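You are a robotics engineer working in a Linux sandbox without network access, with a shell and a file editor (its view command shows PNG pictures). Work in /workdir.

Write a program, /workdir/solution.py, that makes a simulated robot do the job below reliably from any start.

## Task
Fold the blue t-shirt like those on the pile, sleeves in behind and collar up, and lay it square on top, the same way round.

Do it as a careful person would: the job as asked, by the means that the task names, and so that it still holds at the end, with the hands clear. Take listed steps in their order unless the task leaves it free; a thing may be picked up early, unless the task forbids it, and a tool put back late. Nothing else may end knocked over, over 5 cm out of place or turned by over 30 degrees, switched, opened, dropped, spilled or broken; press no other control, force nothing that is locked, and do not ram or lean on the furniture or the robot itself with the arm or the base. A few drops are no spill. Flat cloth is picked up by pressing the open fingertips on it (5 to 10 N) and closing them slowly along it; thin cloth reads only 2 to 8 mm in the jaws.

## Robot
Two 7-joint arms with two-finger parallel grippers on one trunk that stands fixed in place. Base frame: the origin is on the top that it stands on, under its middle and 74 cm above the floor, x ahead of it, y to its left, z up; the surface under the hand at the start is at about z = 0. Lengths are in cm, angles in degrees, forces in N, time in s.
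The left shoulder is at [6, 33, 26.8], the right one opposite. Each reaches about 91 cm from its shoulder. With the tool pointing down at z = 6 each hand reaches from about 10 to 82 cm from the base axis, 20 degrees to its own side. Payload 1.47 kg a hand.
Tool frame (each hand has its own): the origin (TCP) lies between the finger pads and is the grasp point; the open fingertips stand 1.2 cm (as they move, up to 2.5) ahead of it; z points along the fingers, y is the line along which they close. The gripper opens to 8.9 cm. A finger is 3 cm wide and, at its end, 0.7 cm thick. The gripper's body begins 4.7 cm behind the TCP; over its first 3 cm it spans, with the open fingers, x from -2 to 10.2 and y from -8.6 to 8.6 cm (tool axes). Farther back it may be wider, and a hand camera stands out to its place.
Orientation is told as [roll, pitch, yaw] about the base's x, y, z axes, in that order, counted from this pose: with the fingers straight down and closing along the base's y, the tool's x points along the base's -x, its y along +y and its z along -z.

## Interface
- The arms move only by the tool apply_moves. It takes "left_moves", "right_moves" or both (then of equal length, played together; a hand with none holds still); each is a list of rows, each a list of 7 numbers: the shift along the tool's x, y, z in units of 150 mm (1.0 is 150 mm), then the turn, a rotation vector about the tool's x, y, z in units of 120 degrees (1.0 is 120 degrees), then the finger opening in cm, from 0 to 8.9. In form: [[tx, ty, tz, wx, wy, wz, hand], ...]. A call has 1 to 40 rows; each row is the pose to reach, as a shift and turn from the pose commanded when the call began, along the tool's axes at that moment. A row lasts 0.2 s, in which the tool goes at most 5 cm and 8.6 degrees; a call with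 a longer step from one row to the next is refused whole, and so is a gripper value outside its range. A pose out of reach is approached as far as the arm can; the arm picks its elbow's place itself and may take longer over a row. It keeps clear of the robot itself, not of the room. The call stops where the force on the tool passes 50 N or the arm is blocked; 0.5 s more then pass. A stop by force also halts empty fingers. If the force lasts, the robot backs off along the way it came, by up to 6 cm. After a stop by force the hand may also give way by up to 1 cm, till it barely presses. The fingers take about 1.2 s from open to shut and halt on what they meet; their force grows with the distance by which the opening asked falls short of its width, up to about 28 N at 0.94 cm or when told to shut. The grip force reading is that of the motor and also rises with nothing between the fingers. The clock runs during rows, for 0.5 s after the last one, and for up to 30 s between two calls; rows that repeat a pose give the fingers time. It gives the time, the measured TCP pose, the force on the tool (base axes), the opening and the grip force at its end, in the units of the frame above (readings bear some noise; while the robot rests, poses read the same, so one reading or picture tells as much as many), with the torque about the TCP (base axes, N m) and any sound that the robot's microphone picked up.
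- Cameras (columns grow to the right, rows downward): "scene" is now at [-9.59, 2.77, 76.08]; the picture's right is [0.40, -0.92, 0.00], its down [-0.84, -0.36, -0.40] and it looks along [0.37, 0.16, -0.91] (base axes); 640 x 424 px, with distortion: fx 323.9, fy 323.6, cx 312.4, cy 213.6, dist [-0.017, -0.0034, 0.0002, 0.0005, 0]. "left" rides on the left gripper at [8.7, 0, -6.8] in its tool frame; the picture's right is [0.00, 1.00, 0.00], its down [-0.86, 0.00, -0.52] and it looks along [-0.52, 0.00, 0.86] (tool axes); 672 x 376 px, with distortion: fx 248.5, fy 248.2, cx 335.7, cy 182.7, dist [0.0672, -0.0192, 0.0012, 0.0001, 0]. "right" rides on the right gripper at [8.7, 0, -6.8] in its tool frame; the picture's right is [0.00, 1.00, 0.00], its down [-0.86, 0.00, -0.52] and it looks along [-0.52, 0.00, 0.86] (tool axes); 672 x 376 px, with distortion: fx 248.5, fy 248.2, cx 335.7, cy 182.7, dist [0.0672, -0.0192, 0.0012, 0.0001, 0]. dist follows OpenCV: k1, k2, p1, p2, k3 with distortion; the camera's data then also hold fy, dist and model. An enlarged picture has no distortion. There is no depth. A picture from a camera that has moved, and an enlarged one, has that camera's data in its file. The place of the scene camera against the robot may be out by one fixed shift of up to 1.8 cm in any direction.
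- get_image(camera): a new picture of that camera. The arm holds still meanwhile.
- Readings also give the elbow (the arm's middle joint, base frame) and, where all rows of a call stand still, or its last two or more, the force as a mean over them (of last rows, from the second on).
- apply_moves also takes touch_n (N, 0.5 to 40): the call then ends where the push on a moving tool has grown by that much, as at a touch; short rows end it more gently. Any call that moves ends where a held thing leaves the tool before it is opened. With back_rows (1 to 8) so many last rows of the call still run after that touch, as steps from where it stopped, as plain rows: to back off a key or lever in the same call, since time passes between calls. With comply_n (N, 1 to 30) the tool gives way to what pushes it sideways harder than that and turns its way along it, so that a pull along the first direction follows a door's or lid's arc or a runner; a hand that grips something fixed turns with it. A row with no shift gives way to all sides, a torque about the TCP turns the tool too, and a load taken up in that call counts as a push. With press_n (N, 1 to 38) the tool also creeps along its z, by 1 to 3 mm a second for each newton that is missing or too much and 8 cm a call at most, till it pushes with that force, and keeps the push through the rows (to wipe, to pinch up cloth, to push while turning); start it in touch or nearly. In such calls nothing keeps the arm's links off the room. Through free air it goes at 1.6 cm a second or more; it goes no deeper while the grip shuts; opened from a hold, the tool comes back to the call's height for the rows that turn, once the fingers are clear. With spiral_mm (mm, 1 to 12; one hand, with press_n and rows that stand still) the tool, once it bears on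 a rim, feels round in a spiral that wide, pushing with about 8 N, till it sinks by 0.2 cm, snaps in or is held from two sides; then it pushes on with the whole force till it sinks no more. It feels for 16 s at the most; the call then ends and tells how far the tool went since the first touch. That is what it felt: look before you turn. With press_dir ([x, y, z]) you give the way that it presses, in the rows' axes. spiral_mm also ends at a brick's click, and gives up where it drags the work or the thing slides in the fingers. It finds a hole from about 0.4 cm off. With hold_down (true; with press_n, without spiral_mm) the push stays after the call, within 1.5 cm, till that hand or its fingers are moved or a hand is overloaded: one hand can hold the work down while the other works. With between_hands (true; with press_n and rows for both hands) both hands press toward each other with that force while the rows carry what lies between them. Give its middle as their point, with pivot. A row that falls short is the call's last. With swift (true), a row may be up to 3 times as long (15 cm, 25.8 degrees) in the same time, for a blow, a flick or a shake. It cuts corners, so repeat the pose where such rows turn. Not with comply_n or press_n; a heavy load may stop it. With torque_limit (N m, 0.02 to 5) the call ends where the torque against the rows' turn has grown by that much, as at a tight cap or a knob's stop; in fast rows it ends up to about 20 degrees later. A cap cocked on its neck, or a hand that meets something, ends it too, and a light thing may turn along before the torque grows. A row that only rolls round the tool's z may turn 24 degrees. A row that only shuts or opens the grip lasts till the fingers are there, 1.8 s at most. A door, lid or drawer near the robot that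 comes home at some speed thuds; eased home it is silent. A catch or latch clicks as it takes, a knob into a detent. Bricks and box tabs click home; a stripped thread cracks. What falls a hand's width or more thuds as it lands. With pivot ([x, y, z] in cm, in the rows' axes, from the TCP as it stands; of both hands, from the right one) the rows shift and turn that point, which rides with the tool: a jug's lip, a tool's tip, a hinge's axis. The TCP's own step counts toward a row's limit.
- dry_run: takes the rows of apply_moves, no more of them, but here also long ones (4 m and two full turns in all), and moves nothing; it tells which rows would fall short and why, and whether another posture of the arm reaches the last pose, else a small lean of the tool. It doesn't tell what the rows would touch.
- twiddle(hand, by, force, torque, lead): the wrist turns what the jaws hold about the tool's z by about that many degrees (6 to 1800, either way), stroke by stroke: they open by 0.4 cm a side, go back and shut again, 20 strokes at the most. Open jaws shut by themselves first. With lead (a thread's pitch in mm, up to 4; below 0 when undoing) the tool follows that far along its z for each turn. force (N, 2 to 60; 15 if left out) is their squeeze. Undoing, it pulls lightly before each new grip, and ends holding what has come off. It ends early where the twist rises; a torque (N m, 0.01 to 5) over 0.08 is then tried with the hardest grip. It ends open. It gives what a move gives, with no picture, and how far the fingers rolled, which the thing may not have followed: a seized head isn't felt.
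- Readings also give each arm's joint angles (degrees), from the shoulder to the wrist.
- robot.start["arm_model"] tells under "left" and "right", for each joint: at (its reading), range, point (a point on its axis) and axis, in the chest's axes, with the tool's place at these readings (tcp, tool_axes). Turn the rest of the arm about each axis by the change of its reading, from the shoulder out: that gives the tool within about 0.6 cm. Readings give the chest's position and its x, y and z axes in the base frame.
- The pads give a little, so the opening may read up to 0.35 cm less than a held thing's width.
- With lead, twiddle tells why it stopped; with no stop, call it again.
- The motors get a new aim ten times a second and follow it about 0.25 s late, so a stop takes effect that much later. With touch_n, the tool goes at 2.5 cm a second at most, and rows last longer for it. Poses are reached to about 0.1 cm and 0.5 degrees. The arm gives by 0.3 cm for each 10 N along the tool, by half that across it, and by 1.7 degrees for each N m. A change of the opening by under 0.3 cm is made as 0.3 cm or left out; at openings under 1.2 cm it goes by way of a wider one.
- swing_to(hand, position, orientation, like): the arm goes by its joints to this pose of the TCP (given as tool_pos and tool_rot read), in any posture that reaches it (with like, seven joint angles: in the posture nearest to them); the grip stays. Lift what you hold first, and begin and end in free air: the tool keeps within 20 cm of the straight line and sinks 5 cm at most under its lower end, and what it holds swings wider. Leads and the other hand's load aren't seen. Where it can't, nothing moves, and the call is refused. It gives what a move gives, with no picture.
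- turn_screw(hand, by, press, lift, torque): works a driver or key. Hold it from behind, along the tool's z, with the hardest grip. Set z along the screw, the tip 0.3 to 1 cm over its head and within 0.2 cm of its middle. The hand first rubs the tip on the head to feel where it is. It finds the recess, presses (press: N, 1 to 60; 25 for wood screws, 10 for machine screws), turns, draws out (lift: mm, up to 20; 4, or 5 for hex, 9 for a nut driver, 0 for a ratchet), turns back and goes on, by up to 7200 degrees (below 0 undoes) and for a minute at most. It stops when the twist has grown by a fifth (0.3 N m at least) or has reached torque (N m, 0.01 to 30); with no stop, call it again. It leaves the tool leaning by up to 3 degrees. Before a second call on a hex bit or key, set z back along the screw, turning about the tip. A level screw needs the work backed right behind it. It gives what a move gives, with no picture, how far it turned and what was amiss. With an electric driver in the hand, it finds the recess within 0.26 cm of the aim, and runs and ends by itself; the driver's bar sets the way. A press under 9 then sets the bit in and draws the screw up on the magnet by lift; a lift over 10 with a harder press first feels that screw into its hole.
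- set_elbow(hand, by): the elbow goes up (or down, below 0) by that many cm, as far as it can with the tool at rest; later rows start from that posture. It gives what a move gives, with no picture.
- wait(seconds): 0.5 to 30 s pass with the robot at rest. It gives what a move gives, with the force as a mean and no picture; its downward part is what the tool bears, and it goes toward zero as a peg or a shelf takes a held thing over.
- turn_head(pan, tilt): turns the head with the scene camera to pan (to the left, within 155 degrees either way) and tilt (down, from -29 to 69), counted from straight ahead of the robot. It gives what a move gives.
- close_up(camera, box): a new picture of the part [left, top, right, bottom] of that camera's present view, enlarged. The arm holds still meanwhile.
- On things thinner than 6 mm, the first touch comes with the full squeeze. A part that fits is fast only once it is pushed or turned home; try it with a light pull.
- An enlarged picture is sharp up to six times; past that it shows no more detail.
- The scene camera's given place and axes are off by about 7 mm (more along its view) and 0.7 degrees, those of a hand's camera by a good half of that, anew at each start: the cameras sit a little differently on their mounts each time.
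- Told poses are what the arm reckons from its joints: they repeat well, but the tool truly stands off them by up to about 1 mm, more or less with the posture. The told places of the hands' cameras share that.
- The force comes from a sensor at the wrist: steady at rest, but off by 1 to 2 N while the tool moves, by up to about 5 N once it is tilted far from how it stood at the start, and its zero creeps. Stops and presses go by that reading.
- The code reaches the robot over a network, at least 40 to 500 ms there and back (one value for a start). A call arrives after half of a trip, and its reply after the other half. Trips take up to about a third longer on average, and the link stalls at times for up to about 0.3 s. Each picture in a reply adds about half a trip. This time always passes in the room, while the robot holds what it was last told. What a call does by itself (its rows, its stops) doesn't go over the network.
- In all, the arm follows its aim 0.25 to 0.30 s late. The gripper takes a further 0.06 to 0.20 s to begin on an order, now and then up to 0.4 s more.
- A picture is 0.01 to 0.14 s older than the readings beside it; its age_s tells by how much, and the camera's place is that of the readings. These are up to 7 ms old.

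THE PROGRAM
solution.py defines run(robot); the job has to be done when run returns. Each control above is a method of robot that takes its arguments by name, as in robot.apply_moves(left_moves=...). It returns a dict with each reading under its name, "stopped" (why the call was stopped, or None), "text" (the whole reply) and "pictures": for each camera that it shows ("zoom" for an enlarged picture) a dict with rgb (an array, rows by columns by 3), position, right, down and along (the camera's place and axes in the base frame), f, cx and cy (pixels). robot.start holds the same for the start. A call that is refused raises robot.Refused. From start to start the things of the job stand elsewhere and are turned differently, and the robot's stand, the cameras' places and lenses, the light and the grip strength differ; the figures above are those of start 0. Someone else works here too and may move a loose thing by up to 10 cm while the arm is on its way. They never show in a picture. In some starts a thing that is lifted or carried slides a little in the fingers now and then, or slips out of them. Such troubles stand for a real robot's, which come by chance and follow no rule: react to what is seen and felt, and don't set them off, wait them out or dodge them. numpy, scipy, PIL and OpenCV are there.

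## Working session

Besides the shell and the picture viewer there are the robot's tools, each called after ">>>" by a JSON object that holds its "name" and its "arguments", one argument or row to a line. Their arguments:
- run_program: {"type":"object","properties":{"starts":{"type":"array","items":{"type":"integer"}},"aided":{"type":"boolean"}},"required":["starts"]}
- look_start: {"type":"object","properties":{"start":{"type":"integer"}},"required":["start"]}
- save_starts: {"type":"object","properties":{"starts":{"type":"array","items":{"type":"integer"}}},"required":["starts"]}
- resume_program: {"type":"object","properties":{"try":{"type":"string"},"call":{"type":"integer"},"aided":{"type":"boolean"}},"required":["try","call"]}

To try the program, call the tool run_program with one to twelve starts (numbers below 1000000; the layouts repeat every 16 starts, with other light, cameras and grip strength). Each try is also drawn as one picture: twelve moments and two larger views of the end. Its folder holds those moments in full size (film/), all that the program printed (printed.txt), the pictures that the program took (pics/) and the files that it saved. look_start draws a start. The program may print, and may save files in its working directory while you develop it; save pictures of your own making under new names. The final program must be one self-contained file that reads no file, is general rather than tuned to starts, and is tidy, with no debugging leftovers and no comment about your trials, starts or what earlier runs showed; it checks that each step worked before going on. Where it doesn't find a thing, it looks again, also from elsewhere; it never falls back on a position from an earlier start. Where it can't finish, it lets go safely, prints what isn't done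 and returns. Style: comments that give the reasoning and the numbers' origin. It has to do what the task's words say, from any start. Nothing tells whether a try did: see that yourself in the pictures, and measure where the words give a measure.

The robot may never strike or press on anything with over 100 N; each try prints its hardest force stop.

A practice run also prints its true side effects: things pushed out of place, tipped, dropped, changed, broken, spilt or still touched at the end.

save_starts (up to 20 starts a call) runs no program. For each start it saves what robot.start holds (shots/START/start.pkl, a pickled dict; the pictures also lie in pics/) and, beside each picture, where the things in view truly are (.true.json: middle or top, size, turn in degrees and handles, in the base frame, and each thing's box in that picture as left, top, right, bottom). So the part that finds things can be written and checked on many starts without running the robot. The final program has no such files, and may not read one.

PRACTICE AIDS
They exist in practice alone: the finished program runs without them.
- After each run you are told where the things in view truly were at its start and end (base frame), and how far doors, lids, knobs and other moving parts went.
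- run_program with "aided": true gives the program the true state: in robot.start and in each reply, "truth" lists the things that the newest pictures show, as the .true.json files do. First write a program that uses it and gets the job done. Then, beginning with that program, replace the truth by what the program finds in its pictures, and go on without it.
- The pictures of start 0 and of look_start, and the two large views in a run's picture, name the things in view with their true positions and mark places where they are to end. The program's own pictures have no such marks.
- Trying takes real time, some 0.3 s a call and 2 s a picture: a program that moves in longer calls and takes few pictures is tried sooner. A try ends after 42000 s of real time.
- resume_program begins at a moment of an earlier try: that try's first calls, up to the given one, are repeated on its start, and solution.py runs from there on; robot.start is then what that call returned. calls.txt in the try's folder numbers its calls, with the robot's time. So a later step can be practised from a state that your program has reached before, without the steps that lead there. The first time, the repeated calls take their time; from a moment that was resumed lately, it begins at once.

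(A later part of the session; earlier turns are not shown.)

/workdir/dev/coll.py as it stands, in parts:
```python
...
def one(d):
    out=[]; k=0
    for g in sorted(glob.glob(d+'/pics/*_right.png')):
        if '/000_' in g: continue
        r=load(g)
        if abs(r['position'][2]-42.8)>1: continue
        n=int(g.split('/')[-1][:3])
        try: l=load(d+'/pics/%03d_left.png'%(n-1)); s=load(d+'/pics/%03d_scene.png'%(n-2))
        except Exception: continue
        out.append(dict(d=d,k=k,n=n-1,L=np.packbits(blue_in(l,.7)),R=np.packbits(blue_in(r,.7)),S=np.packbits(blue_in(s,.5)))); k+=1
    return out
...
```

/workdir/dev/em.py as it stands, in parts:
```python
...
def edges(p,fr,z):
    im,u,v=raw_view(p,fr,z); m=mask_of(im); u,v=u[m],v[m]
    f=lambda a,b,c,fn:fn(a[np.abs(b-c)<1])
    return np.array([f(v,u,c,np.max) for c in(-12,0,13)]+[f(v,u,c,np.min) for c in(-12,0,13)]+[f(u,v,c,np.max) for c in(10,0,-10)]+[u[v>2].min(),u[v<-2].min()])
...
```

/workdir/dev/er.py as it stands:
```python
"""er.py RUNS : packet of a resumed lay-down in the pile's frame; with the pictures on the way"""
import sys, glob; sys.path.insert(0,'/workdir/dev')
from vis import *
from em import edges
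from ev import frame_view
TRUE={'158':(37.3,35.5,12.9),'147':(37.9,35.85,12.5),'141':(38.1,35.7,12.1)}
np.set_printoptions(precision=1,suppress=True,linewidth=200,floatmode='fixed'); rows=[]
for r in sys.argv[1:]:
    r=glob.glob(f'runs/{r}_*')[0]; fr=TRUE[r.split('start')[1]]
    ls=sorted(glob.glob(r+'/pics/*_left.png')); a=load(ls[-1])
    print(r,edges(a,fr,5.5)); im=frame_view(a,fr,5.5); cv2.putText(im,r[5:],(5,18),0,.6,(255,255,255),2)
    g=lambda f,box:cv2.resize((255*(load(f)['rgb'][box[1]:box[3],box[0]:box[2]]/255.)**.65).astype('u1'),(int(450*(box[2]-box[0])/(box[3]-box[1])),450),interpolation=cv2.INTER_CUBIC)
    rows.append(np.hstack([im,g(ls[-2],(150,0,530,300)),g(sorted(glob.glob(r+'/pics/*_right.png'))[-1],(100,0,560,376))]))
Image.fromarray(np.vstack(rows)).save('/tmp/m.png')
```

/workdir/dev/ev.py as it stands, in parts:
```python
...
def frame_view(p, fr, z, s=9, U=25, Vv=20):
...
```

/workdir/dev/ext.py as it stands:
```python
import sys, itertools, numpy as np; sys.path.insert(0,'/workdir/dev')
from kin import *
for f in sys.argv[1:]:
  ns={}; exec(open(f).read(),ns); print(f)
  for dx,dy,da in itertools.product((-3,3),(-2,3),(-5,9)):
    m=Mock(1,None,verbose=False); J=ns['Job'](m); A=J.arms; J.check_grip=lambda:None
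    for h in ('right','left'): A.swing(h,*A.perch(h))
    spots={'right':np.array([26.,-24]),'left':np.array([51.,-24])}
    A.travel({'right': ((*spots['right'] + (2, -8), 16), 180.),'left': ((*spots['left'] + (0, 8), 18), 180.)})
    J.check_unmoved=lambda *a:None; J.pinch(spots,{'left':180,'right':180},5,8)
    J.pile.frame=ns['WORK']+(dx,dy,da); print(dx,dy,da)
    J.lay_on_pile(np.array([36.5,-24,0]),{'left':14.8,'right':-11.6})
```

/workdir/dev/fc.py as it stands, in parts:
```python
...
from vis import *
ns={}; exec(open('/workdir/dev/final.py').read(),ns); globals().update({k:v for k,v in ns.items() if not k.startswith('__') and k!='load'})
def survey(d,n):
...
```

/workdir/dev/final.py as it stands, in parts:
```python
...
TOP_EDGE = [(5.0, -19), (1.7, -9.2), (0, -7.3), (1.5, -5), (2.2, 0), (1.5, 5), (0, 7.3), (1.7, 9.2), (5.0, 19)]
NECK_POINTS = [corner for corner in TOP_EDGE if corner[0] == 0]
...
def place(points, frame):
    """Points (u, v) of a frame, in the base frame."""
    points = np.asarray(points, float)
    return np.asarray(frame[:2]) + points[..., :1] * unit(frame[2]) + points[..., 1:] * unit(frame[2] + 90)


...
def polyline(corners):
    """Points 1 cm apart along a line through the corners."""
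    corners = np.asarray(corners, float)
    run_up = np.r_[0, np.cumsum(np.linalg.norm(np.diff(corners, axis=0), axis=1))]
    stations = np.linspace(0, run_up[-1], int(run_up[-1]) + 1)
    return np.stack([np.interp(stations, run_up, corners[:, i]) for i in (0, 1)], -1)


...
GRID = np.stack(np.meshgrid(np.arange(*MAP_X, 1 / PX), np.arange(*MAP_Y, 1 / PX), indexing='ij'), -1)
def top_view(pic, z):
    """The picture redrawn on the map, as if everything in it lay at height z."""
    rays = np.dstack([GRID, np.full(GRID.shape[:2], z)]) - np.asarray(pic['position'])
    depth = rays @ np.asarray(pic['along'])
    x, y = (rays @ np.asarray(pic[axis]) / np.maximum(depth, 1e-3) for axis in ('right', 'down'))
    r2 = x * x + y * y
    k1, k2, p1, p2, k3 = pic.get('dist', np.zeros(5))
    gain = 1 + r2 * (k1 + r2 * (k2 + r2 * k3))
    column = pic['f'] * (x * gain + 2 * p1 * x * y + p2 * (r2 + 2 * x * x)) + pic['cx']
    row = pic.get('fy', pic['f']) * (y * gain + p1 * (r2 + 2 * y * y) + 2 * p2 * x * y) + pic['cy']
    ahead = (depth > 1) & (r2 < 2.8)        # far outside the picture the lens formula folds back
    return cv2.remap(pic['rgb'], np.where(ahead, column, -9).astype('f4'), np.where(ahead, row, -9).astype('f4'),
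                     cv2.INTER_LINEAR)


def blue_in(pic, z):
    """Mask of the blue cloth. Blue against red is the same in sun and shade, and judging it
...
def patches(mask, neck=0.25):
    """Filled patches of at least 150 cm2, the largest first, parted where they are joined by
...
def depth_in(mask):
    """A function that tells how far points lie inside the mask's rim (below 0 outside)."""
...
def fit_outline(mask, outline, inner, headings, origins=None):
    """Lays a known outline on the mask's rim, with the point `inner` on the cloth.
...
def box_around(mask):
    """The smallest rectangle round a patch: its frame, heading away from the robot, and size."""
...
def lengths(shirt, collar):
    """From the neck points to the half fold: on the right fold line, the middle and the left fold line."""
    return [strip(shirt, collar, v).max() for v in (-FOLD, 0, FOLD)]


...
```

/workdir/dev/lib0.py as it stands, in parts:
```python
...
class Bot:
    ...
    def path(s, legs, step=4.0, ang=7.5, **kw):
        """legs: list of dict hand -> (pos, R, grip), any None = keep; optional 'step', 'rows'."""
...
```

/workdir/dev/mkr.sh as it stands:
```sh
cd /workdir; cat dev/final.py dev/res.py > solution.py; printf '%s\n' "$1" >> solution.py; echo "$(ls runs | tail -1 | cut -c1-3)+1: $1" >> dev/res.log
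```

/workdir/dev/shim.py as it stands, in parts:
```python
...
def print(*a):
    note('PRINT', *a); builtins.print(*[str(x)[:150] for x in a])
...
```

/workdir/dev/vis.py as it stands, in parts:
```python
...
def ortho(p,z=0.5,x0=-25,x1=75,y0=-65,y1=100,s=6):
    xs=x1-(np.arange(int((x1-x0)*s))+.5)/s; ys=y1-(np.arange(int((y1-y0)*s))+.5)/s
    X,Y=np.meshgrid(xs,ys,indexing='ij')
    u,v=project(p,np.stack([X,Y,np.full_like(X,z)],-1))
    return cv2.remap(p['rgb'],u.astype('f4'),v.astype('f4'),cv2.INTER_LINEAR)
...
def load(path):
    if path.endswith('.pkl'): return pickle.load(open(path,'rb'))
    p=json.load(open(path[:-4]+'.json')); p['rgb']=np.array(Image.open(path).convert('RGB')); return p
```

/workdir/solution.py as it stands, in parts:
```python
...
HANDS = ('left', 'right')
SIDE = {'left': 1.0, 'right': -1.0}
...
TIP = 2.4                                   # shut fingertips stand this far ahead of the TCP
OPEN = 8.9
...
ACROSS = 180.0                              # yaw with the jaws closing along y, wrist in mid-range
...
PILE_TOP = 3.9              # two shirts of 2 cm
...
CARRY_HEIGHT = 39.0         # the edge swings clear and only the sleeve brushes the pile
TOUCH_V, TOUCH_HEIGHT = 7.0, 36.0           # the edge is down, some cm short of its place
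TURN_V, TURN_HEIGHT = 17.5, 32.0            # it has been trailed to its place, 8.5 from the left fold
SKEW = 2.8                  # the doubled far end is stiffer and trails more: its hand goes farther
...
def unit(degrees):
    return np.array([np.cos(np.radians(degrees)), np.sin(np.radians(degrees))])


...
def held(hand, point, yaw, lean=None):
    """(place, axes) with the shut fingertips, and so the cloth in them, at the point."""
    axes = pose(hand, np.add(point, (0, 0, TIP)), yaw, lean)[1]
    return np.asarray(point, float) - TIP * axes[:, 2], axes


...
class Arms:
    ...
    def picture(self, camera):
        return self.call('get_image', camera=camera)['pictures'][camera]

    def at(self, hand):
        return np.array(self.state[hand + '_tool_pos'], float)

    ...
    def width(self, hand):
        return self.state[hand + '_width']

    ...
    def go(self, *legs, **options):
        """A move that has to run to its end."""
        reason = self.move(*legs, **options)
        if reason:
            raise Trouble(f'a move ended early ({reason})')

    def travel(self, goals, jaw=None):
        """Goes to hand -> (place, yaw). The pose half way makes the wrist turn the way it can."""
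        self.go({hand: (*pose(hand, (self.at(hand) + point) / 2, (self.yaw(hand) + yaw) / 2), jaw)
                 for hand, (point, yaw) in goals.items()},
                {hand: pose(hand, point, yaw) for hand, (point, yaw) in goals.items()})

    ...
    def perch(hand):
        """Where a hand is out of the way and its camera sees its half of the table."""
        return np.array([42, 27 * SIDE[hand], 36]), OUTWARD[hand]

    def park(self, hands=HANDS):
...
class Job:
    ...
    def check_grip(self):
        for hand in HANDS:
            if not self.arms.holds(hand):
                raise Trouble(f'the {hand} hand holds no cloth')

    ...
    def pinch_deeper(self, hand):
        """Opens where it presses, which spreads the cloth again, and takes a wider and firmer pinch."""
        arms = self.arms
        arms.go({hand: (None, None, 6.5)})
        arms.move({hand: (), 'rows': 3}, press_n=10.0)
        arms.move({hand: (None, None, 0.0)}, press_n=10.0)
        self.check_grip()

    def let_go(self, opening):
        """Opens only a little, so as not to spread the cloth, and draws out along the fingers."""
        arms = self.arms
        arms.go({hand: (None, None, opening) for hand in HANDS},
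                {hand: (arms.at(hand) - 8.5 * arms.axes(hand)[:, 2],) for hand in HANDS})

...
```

```bash
cd /workdir && cat > dev/cf.py <<'E'
"""cf.py DIR:i ... : the collar fits in the i-th survey, drawn"""
import sys,glob; sys.path.insert(0,'/workdir/dev')
from vis import *
ns={}; exec(open('/workdir/dev/final.py').read(),ns); globals().update({k:ns[k] for k in 'patches blue_in GRID fit_outline polyline TOP_EDGE depth_in place NECK_POINTS box_around lengths find_collar'.split()})
ims=[]
for a in sys.argv[1:]:
    st,idx=a.split(':'); d=f'runs/{st}/pics/'
    rs=[g for g in sorted(glob.glob(d+'*_right.png')) if abs(load(g)["position"][2]-42.8)<1 and '/000_' not in g]
    for i in map(int,idx.split(',')):
        f=rs[i]; n=int(f.split('/')[-1][:3]); row=[]
        for h,p in (('left',load(d+'%03d_left.png'%(n-1))),('right',load(f))):
            m=patches(blue_in(p,.7)&(GRID[...,1]<(43 if i<3 else 19)))[0]
            fr,miss=fit_outline(m,polyline(TOP_EDGE),(8,0),range(-30,31,5))
            print(st,i,h,fr.round(1),'miss %.2f'%miss,'neck',depth_in(m)(place(NECK_POINTS,fr)).round(2),box_around(m)[1].round(1),np.round(lengths(m,fr),1))
            s=9; im=np.ascontiguousarray((255*(ortho(p,0.7,10,62,-46,28,s)/255.)**0.7).astype('u1'))
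            for x,y in place(polyline(TOP_EDGE),fr): cv2.circle(im,(int((28-y)*s),int((62-x)*s)),1,(255,0,0),-1)
            cv2.putText(im,st[-3:]+':%d %s'%(i,h),(10,25),0,.7,(255,255,255),2); row.append(im)
        ims.append(np.hstack(row))
Image.fromarray(np.vstack(ims)).save('/tmp/m.png')
E
rm -f /tmp/m.png; python3 dev/cf.py 052_start167:2 052_start171:3 052_start169:3
```

```text
052_start167 2 left [ 19.  -13.1  -5. ] miss 0.73 neck [-0.74 -1.47] [34.  54.3] [30.6 31.3 30.8]
052_start167 2 right [ 16.4 -10.7   0.7] miss 0.44 neck [-0.15 -0.08] [35.2 54.5] [33.4 34.9 35.3]
052_start171 3 left [20.4 -7.8 -1.1] miss 0.22 neck [-0.16 -0.11] [36.6 50.8] [35.6 36.4 36.3]
052_start171 3 right [ 20.6 -10.3  -2.4] miss 0.14 neck [-0.15 -0.2 ] [38.1 52.8] [37.5 37.9 37.3]
052_start169 3 left [18.6 -8.2 -0.6] miss 0.11 neck [-0.12 -0.21] [36. 56.] [36.1 35.9 35. ]
052_start169 3 right [18.5 -9.6 -0.6] miss 0.12 neck [-0.16 -0.05] [36.2 56. ] [36.4 36.2 35.3]
```

View /tmp/m.png

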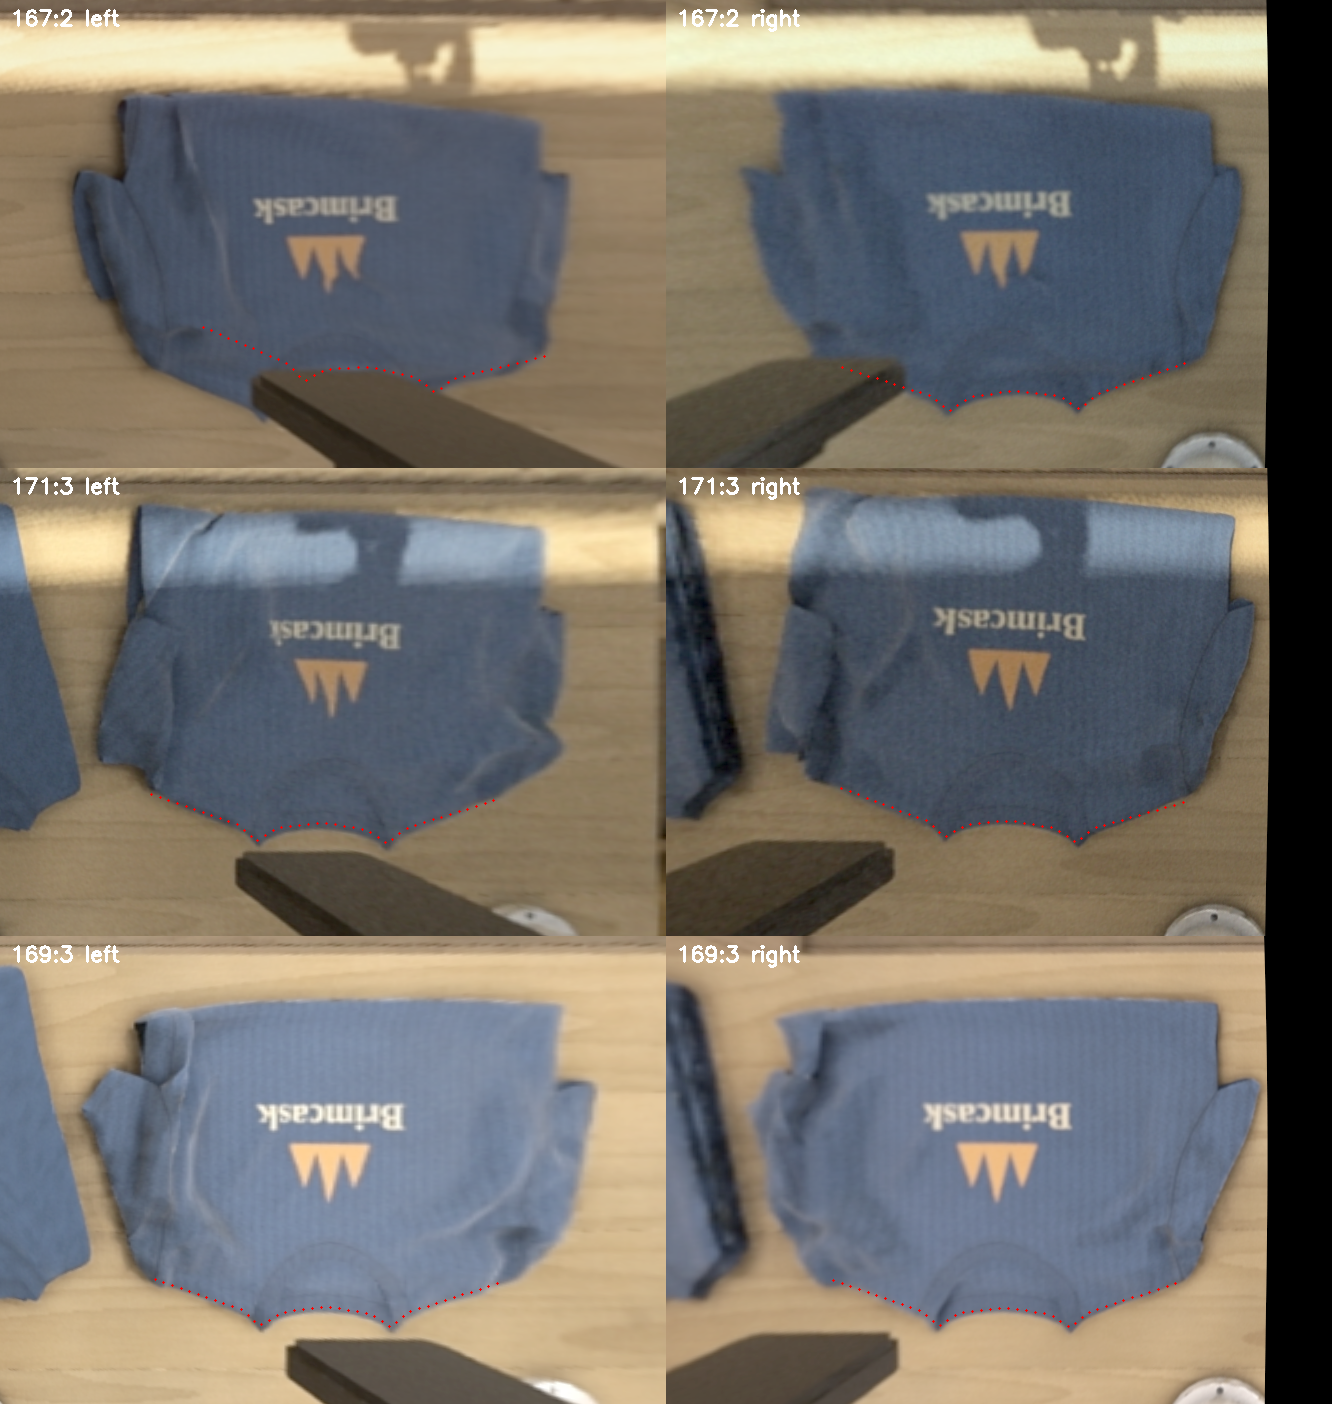

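```bash
cd /workdir && rm -f /tmp/m.png && python3 - <<'E'
from PIL import Image
import glob, numpy as np
rows=[]
for s in (171,169):
    d=f'runs/052_start{s}'
    print(sorted(glob.glob(d+'/film/*')))
    last=sorted(glob.glob(d+'/pics/*_scene.png'))[-1]
    fs=[f for f in sorted(glob.glob(d+'/pics/*_left.png')) if f>last]
    a=[np.array(Image.open(f).convert('RGB').crop((190,20,480,260)).resize((725,600),Image.BICUBIC)) for f in (fs[0],fs[-1])]
    rows.append(np.hstack(a))
Image.fromarray((255*(np.vstack(rows)/255.)**.65).astype('u1')).save('/tmp/m.png')
E
python3 dev/args.py runs/052_start171 runs/052_start169; tail -32 runs/052_start171/calls.txt | head -16
```

```text
['runs/052_start171/film/00_0s.png', 'runs/052_start171/film/01_12s.png', 'runs/052_start171/film/02_34s.png', 'runs/052_start171/film/03_46s.png', 'runs/052_start171/film/04_60s.png', 'runs/052_start171/film/05_77s.png', 'runs/052_start171/film/06_96s.png', 'runs/052_start171/film/07_123s.png', 'runs/052_start171/film/08_139s.png', 'runs/052_start171/film/09_149s.png', 'runs/052_start171/film/10_183s.png', 'runs/052_start171/film/11_205s.png']
['runs/052_start169/film/00_0s.png', 'runs/052_start169/film/01_13s.png', 'runs/052_start169/film/02_22s.png', 'runs/052_start169/film/03_38s.png', 'runs/052_start169/film/04_59s.png', 'runs/052_start169/film/05_68s.png', 'runs/052_start169/film/06_83s.png', 'runs/052_start169/film/07_100s.png', 'runs/052_start169/film/08_113s.png', 'runs/052_start169/film/09_129s.png', 'runs/052_start169/film/10_146s.png', 'runs/052_start169/film/11_169s.png']
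    138.8: ([38.999, -25.153, -2.299], {'left': 15.54, 'right': -10.928}, [38.464, 35.79, 14.206]),  # runs/052_start171 call 65
    122.0: ([36.571, -23.993, -0.564], {'left': 15.228, 'right': -11.015}, [38.271, 35.881, 13.315]),  # runs/052_start169 call 55
61 129.7 s apply_moves
62 129.8 s get_image
63 131.3 s apply_moves
64 133.1 s apply_moves
65 138.8 s apply_moves
66 138.8 s get_image
67 145.5 s apply_moves
68 149.1 s apply_moves
69 151.7 s apply_moves
70 155.6 s apply_moves
71 159.2 s apply_moves
72 160.6 s swing_to
73 161.8 s swing_to
74 161.8 s get_image
75 165.5 s swing_to
76 166.5 s apply_moves
```

View /tmp/m.png

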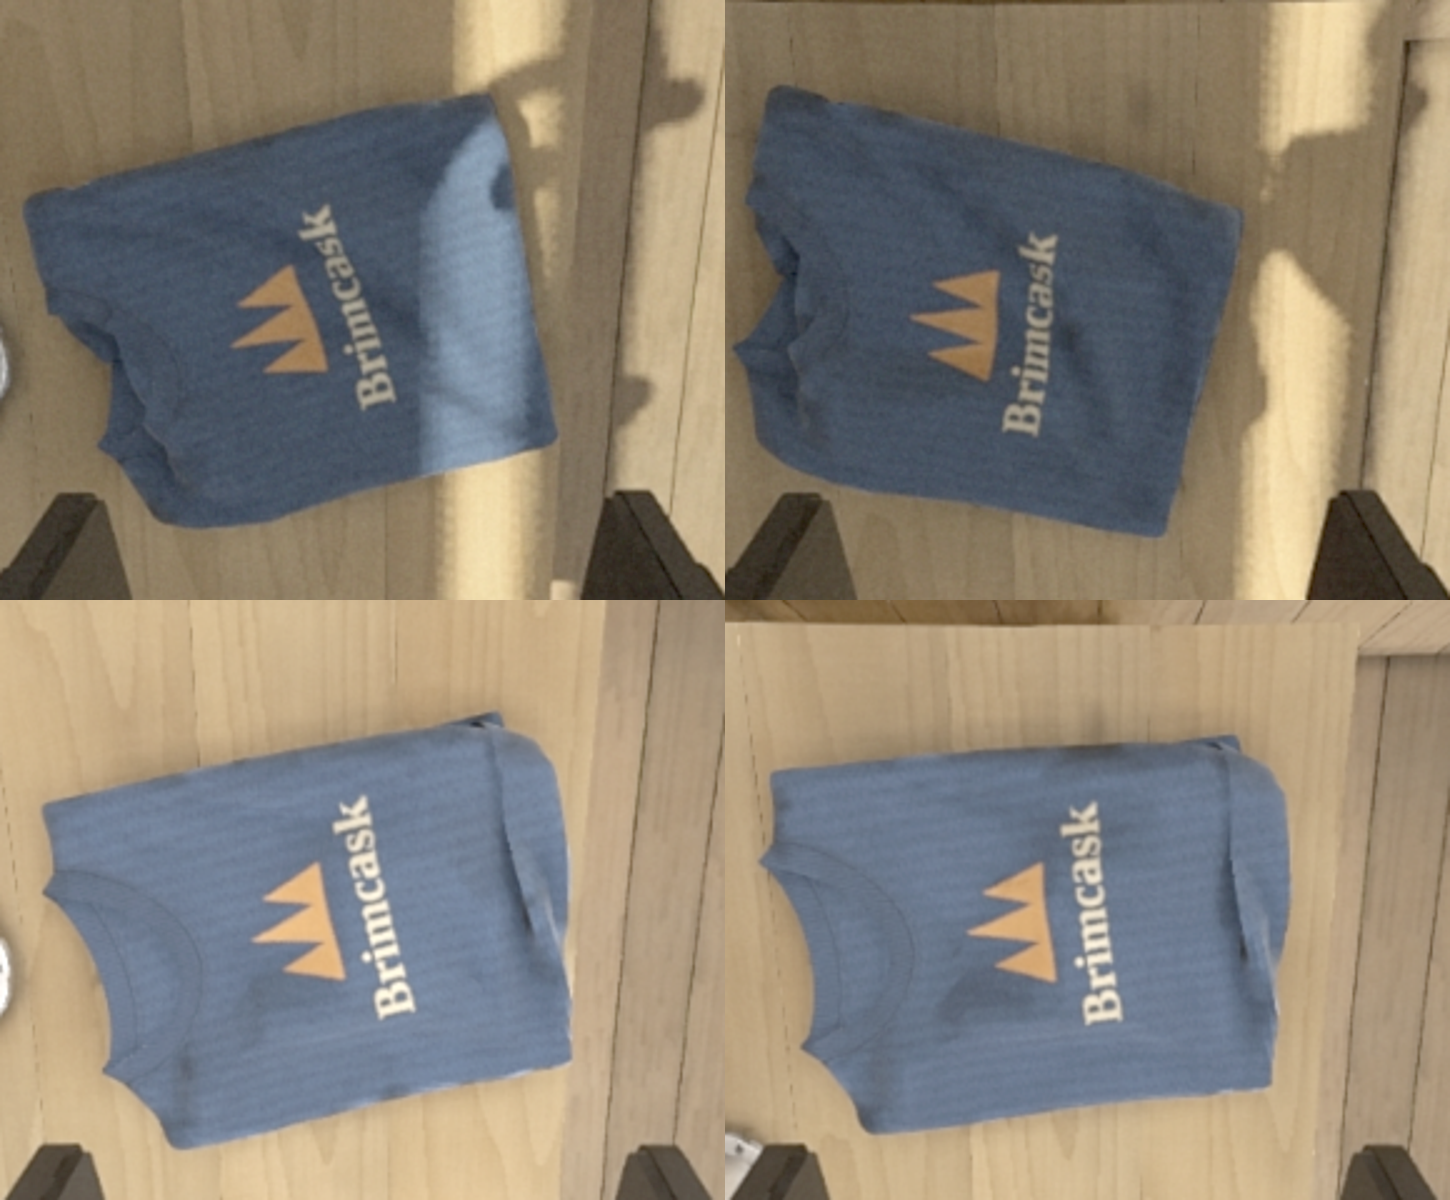

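```bash
cd /workdir && cat > dev/res.py <<'E'


# ---- dev: resumed lay-down only
CASES = {
    115.7: ([36.571, -24.128, -0.943], {'left': 14.829, 'right': -11.676}, [37.754, 35.55, 12.905]),  # runs/042_start158 call 57
    125.8: ([35.753, -24.345, -0.787], {'left': 15.058, 'right': -11.22}, [38.37, 35.951, 12.518]),  # runs/041_start147 call 55
    132.0: ([36.761, -24.68, -0.765], {'left': 14.781, 'right': -11.571}, [38.547, 35.786, 12.07]),  # runs/040_start141 call 55
    138.8: ([38.999, -25.153, -2.299], {'left': 15.54, 'right': -10.928}, [38.464, 35.79, 14.206]),  # runs/052_start171 call 65
    122.0: ([36.571, -23.993, -0.564], {'left': 15.228, 'right': -11.015}, [38.271, 35.881, 13.315]),  # runs/052_start169 call 55
}
THIN = 0.5
def run(robot):
    J = Job(robot); A = J.arms; A.jaw = {h: 0.0 for h in HANDS}
    start, along, J.pile.frame = CASES[min(CASES, key=lambda t: abs(t - robot.start['time']))]
    J.pile.frame = np.array(J.pile.frame); A.picture('left'); A.picture('right')
    for h in HANDS: print(h, A.width(h), A.at(h).round(1), A.state[h + '_wrist_force'], A.state[h + '_tool_rot'])
    if A.width('left') < THIN: J.pinch_deeper('left'); print('again', A.width('left')); A.picture('left')
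    def look():
        for c in ('left', 'right', 'scene'): A.picture(c)
        for h in HANDS: print(h, A.width(h), A.state[h + '_wrist_force'], A.state[h + '_elbow'])
    J.check_grip = look
    A.park = lambda hands=HANDS: hands == HANDS and A.travel({'right': A.perch('right')}) or hands != HANDS and A.travel({'left': A.perch('left')}, OPEN)
    J.lay_on_pile(np.array(start), along)
    J.pile.look(J.pile.frame)

TILT = {'left': [0, 0, 0, 25, 30, 30, 30, 20, 6], 'right': [0] * 9}
DU = {'left': [0] * 9, 'right': [0] * 9}
def lay_on_pile(self, start, along):
    arms, pile = self.arms, self.pile.frame
    def both(i, frame, v, z, right_lean, left_lean=0, skew=0.0):
        out = {}
        for hand, lean in (('right', right_lean), ('left', left_lean)):
            pt = np.r_[place((along[hand] + DU[hand][i], v + skew * SIDE[hand] / 2), frame), z]
            across = unit(frame[2] + 90)
            axes = held(hand, pt, ACROSS + frame[2], None if right_lean is None else lean * across)[1]
            axes = Rotation.from_rotvec(np.r_[across, 0] * -SIDE[hand] * TILT[hand][i], degrees=True).as_matrix() @ axes
            out[hand] = (pt - TIP * axes[:, 2], axes)
        return out
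    def on_the_way(part, y):
        return start[0] + part * (pile[0] - start[0]), y, start[2] + part * (pile[2] - start[2])
    high = PILE_TOP + CARRY_HEIGHT
    arms.go(both(0, on_the_way(0.1, start[1] + 11), 0, 14, None), both(1, on_the_way(0.4, start[1] + 23), 0, 30, 25),
            both(2, on_the_way(0.8, 10), 0, high, 55), both(3, pile, -9, high + 1, 70),
            both(4, pile, TOUCH_V, PILE_TOP + TOUCH_HEIGHT, 70, -10),
            both(5, pile, TURN_V, PILE_TOP + TURN_HEIGHT, 65, -10, SKEW), smooth=5)
    self.check_grip()
    arms.go(both(6, pile, TURN_V - 1, PILE_TOP + 26.5, 60, -10, SKEW),
            both(7, pile, 2.0, PILE_TOP + 13.5, 48, 12, SKEW / 2),
            both(8, pile, -12.3, PILE_TOP + 1.7, 35, 35, -0.5), smooth=3)
    self.laid = True
    self.let_go(3.0)
    arms.park(['left'])
    arms.park()
Job.lay_on_pile = lay_on_pile
E
sed -i "s/^TRUE={/TRUE={'171':(38.1,35.8,14.2),'169':(37.85,35.8,13.3),/" dev/er.py
sh dev/mkr.sh "TILT['right']=[0,0,10,25,30,30,30,20,4]"; python3 dev/ext.py solution.py
```

```text
solution.py
-3 -2 -5
-3 -2 9
   mock call 8 left err=0 ang=0 ex=-9 ey=53 j4=131 j4m=57 j6=94 j7=62 j5=18 gap=18 [41. 56. 38.] WALL
   mock call 9 left err=0 ang=0 ex=-10 ey=53 j4=149 j4m=108 j6=71 j7=65 j5=37 gap=19 [53. 25.  8.] WALL
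-3 3 -5
-3 3 9
   mock call 8 left err=0 ang=0 ex=-7 ey=57 j4=126 j4m=57 j6=95 j7=62 j5=18 gap=18 [41. 61. 38.] WALL
3 -2 -5
3 -2 9
3 3 -5
   mock call 8 right err=1 ang=0 ex=-3 ey=26 j4=170 j4m=22 j6=67 j7=67 j5=83 gap=18 [28. 51. 37.] REACH
3 3 9
```

>>> {"name": "resume_program", "arguments": {
  "try": "052_start171",
  "call": 65
}}

```text
start 171: the program ran to its end; ended at 161 s after 12 calls; force stops 0; side effects: staff pile was pushed out of place; picture: runs/053_start171/film.png
truly, at the start (base frame, cm): blue t-shirt middle [33.7, 19.1, 0.8], its own corners (two of the hem, then the upper outer ends) [[49.0, -2.1, 1.6], [48.8, 33.9, 1.6], [20.8, 46.3, 0.3], [24.1, 5.5, 0.9]], the middle of its top edge [15.2, 15.3, 0.6], 55% lying open; folded blue t-shirt middle [27.4, 75.0, 2.9], turned 75.0 degrees
truly, at the end (base frame, cm): blue t-shirt middle [38.5, 35.6, 5.1], its own corners (two of the hem, then the upper outer ends) [[29.6, 28.1, 6.1], [29.4, 35.1, 4.4], [29.8, 27.7, 4.0], [41.3, 24.5, 4.6]], the middle of its top edge [19.9, 30.9, 4.2], 30% lying open; folded blue t-shirt middle [38.0, 35.7, 2.9], turned 103.0 degrees; folded blue t-shirt middle [36.5, 35.1, 0.9], turned 101.0 degrees
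left 0.65 [ 55.  -26.    3.2] [0.1, 0.3, 8.5] [0.1, 20.4, 177.3]
right 0.72 [ 29.1 -24.7   3. ] [-0.1, 0.1, 7.8] [0.1, -6.3, 178.0]
left 0.6 [0.1, -0.3, -0.2] [-0.2, 35.49, 55.79]
right 0.6 [1.5, 0.8, 0.0] [16.0, -10.19, 43.1]
```

>>> {"name": "resume_program", "arguments": {
  "try": "052_start169",
  "call": 55
}}

```text
start 169: the program ran to its end; ended at 144 s after 12 calls; force stops 0; side effects: staff pile was pushed out of place; picture: runs/054_start169/film.png
truly, at the start (base frame, cm): blue t-shirt middle [28.1, -3.6, 0.8], its own corners (two of the hem, then the upper outer ends) [[47.2, -21.6, 1.6], [40.2, 13.8, 1.6], [10.4, 20.7, 0.3], [21.2, -18.7, 0.9]], the middle of its top edge [10.6, -10.8, 0.6], 55% lying open
truly, at the end (base frame, cm): blue t-shirt middle [40.3, 36.6, 5.4], its own corners (two of the hem, then the upper outer ends) [[29.1, 28.7, 4.9], [34.0, 35.7, 5.3], [34.8, 27.6, 4.0], [42.1, 29.2, 4.8]], the middle of its top edge [21.0, 32.4, 4.1], 30% lying open; folded blue t-shirt middle [37.8, 35.5, 2.9], turned 103.0 degrees; folded blue t-shirt middle [36.5, 35.0, 0.9], turned 100.0 degrees
left 0.52 [ 52.1 -24.3   3.1] [-1.1, 2.1, 7.8] [0.5, 12.7, 179.8]
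right 0.6 [ 26.5 -23.9   3.1] [0.4, 0.0, 7.8] [0.1, -8.8, 179.4]
left 0.52 [-1.9, -1.0, -0.9] [0.5, 35.62, 55.91]
right 0.52 [1.5, 0.2, -0.8] [14.8, -9.61, 43.01]
```

```bash
cd /workdir && cat > dev/er.py <<'E'
"""er.py RUNS : packet of a resumed lay-down in the pile's frame; with the pictures on the way"""
import sys, glob; sys.path.insert(0,'/workdir/dev')
from vis import *
from em import edges
from ev import frame_view
TRUE={'171':(38.1,35.8,14.2),'169':(37.85,35.8,13.3),'158':(37.3,35.5,12.9),'147':(37.9,35.85,12.5),'141':(38.1,35.7,12.1)}
np.set_printoptions(precision=1,suppress=True,linewidth=200,floatmode='fixed'); rows=[]
for r in sys.argv[1:]:
    r=glob.glob(f'runs/{r}_*')[0]; fr=TRUE.get(r.split('start')[1],(38,35.7,13))
    ls=sorted(glob.glob(r+'/pics/*_left.png')); a=load(ls[-1])
    print(r,edges(a,fr,5.5)); im=frame_view(a,fr,5.5); cv2.putText(im,r[5:],(5,18),0,.6,(255,255,255),2)
    g=lambda f,box:cv2.resize((255*(load(f)['rgb'][box[1]:box[3],box[0]:box[2]]/255.)**.65).astype('u1'),(int(450*(box[2]-box[0])/(box[3]-box[1])),450),interpolation=cv2.INTER_CUBIC)
    rows.append(np.hstack([im,g(ls[-3],(170,70,470,376)),g(ls[-2],(230,100,440,376)),g(sorted(glob.glob(r+'/pics/*_right.png'))[-1],(230,0,600,376))]))
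Image.fromarray(np.vstack(rows)).save('/tmp/m.png')
E
rm -f /tmp/m.png; python3 dev/er.py 053 054
```

```text
runs/053_start171 [ 14.4  14.4  14.4 -12.6 -12.7 -12.8  17.4  17.1  17.1 -18.8 -18.5]
runs/054_start169 [ 13.3  13.6  13.7 -14.2 -13.7 -13.7  20.2  19.4  18.6 -18.1 -17.9]
```

View /tmp/m.png

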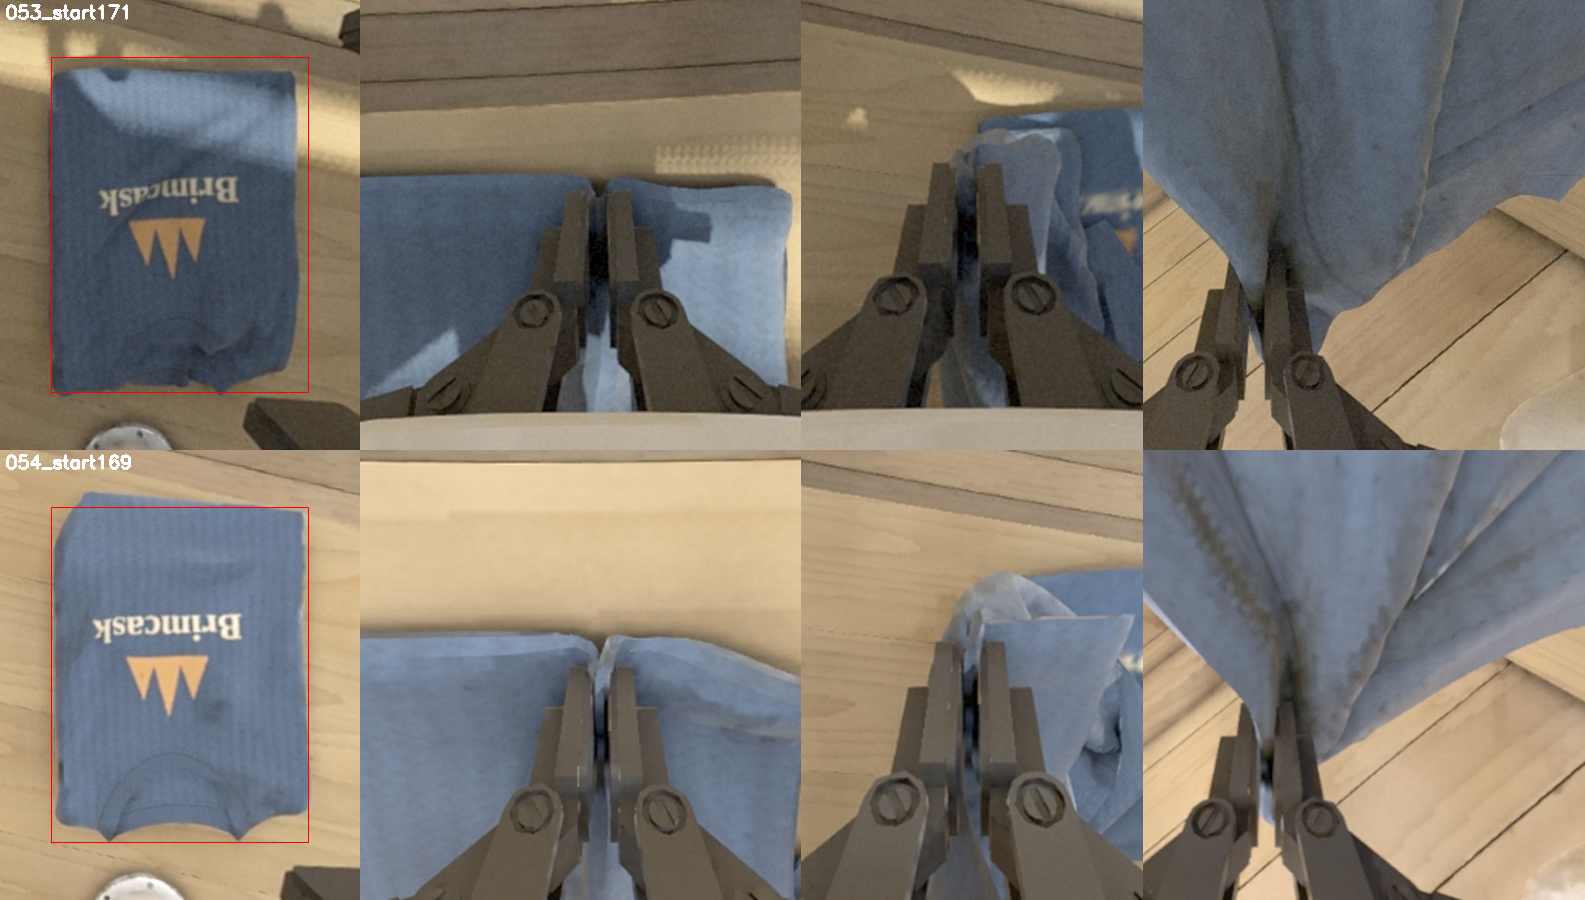

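```bash
cd /workdir && cat > dev/len3.py <<'E'
import sys,glob,pickle; sys.path.insert(0,'/workdir/dev')
from vis import *
from multiprocessing import Pool
ns={}; exec(open('/workdir/dev/final.py').read(),ns); globals().update({k:ns[k] for k in 'patches blue_in GRID fit_outline polyline TOP_EDGE depth_in place NECK_POINTS box_around lengths find_collar shifts'.split()})
def one(d):
    try:
        rs=[g for g in sorted(glob.glob(d+'/pics/*_right.png')) if abs(load(g)["position"][2]-42.8)<1 and '/000_' not in g]
        f=rs[-1]; n=int(f.split('/')[-1][:3]); out=[]
        for p,z in ((load(d+'/pics/%03d_left.png'%(n-1)),.7),(load(f),.7),(load(d+'/pics/%03d_scene.png'%(n-2)),.7)):
            m=patches(blue_in(p,z)&(GRID[...,1]<19))[0]
            fr,miss=fit_outline(m,polyline(TOP_EDGE),(8,0),range(-30,31,5))
            out.append(np.r_[fr,miss,lengths(m,fr)])
        return d,np.array(out)
    except Exception as e: return d,None
ds=[d for r in ('039','040','041','042','052') for d in sorted(glob.glob(f'runs/{r}_*'))]
R=[r for r in Pool(6).map(one,ds) if r[1] is not None]; pickle.dump(R,open('/tmp/len3.pkl','wb'))
E
python3 dev/len3.py; python3 - <<'E'
import pickle,numpy as np
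np.set_printoptions(precision=2,suppress=True,linewidth=200)
R=pickle.load(open('/tmp/len3.pkl','rb')); A=np.array([r[1] for r in R]); 
print(len(A),'miss>0.42 per cam',(A[:,:,3]>.42).sum(0),' >0.25',(A[:,:,3]>.25).sum(0))
ok=(A[:,:,3]<.45).all(1); B=A[ok]; print(ok.sum())
for k,name in ((0,'x'),(1,'y'),(2,'head'),(4,'Lright'),(5,'Lmid'),(6,'Lleft')):
    l,r,s=B[:,0,k],B[:,1,k],B[:,2,k]; a,b,c=np.var(l-r),np.var(l-s),np.var(r-s)
    print(name,'mean',B[:,:,k].mean(0),'sd',B[:,:,k].std(0),'err sd l/r/s',np.sqrt(np.maximum([(a+b-c)/2,(a+c-b)/2,(b+c-a)/2],0)))
for d,a in R:
    if d[-3:] in ('141','147','145','156','158','169','170','171','176','174','177'): print(d,a[:,4],a[:,5],a[:,3])
E
```

```text
60 miss>0.42 per cam [3 2 2]  >0.25 [9 2 3]
58
x mean [18.76 18.61 18.24] sd [1.16 1.03 1.35] err sd l/r/s [0.43 0.55 1.07]
y mean [-8.5  -9.72 -9.13] sd [0.62 0.51 1.17] err sd l/r/s [0.48 0.53 0.96]
head mean [-0.64 -0.66 -0.64] sd [0.77 0.84 0.87] err sd l/r/s [0.64 0.28 0.54]
Lright mean [35.5  35.99 36.29] sd [0.81 0.81 0.82] err sd l/r/s [0.48 0.4  0.55]
Lmid mean [35.95 36.34 36.67] sd [0.6  0.71 0.73] err sd l/r/s [0.41 0.42 0.53]
Lleft mean [35.73 36.08 36.5 ] sd [0.7  0.78 0.8 ] err sd l/r/s [0.37 0.43 0.51]
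runs/040_start141 [34.7  35.88 35.84] [35.49 36.21 36.58] [0.14 0.12 0.1 ]
runs/041_start145 [34.85 34.76 35.46] [34.77 34.61 35.22] [0.14 0.14 0.15]
runs/041_start147 [35.69 36.32 37.27] [36.23 36.63 37.09] [0.13 0.11 0.1 ]
runs/042_start156 [34.97 34.29 35.38] [35.29 35.09 35.5 ] [0.21 0.19 0.27]
runs/042_start158 [34.75 35.41 35.93] [36.29 36.19 37.13] [0.18 0.17 0.19]
runs/052_start169 [36.09 36.36 36.36] [35.93 36.23 36.06] [0.11 0.12 0.14]
runs/052_start170 [36.56 37.2  36.86] [36.82 37.39 37.28] [0.14 0.13 0.15]
runs/052_start171 [35.64 37.47 36.87] [36.38 37.94 37.47] [0.22 0.14 0.17]
runs/052_start174 [33.6  35.54 36.05] [34.83 36.   36.73] [0.24 0.18 0.2 ]
runs/052_start176 [35.4  35.92 37.25] [36.02 36.3  37.76] [0.17 0.15 0.18]
runs/052_start177 [35.07 35.25 36.07] [36.19 36.44 37.27] [0.13 0.1  0.13]
```

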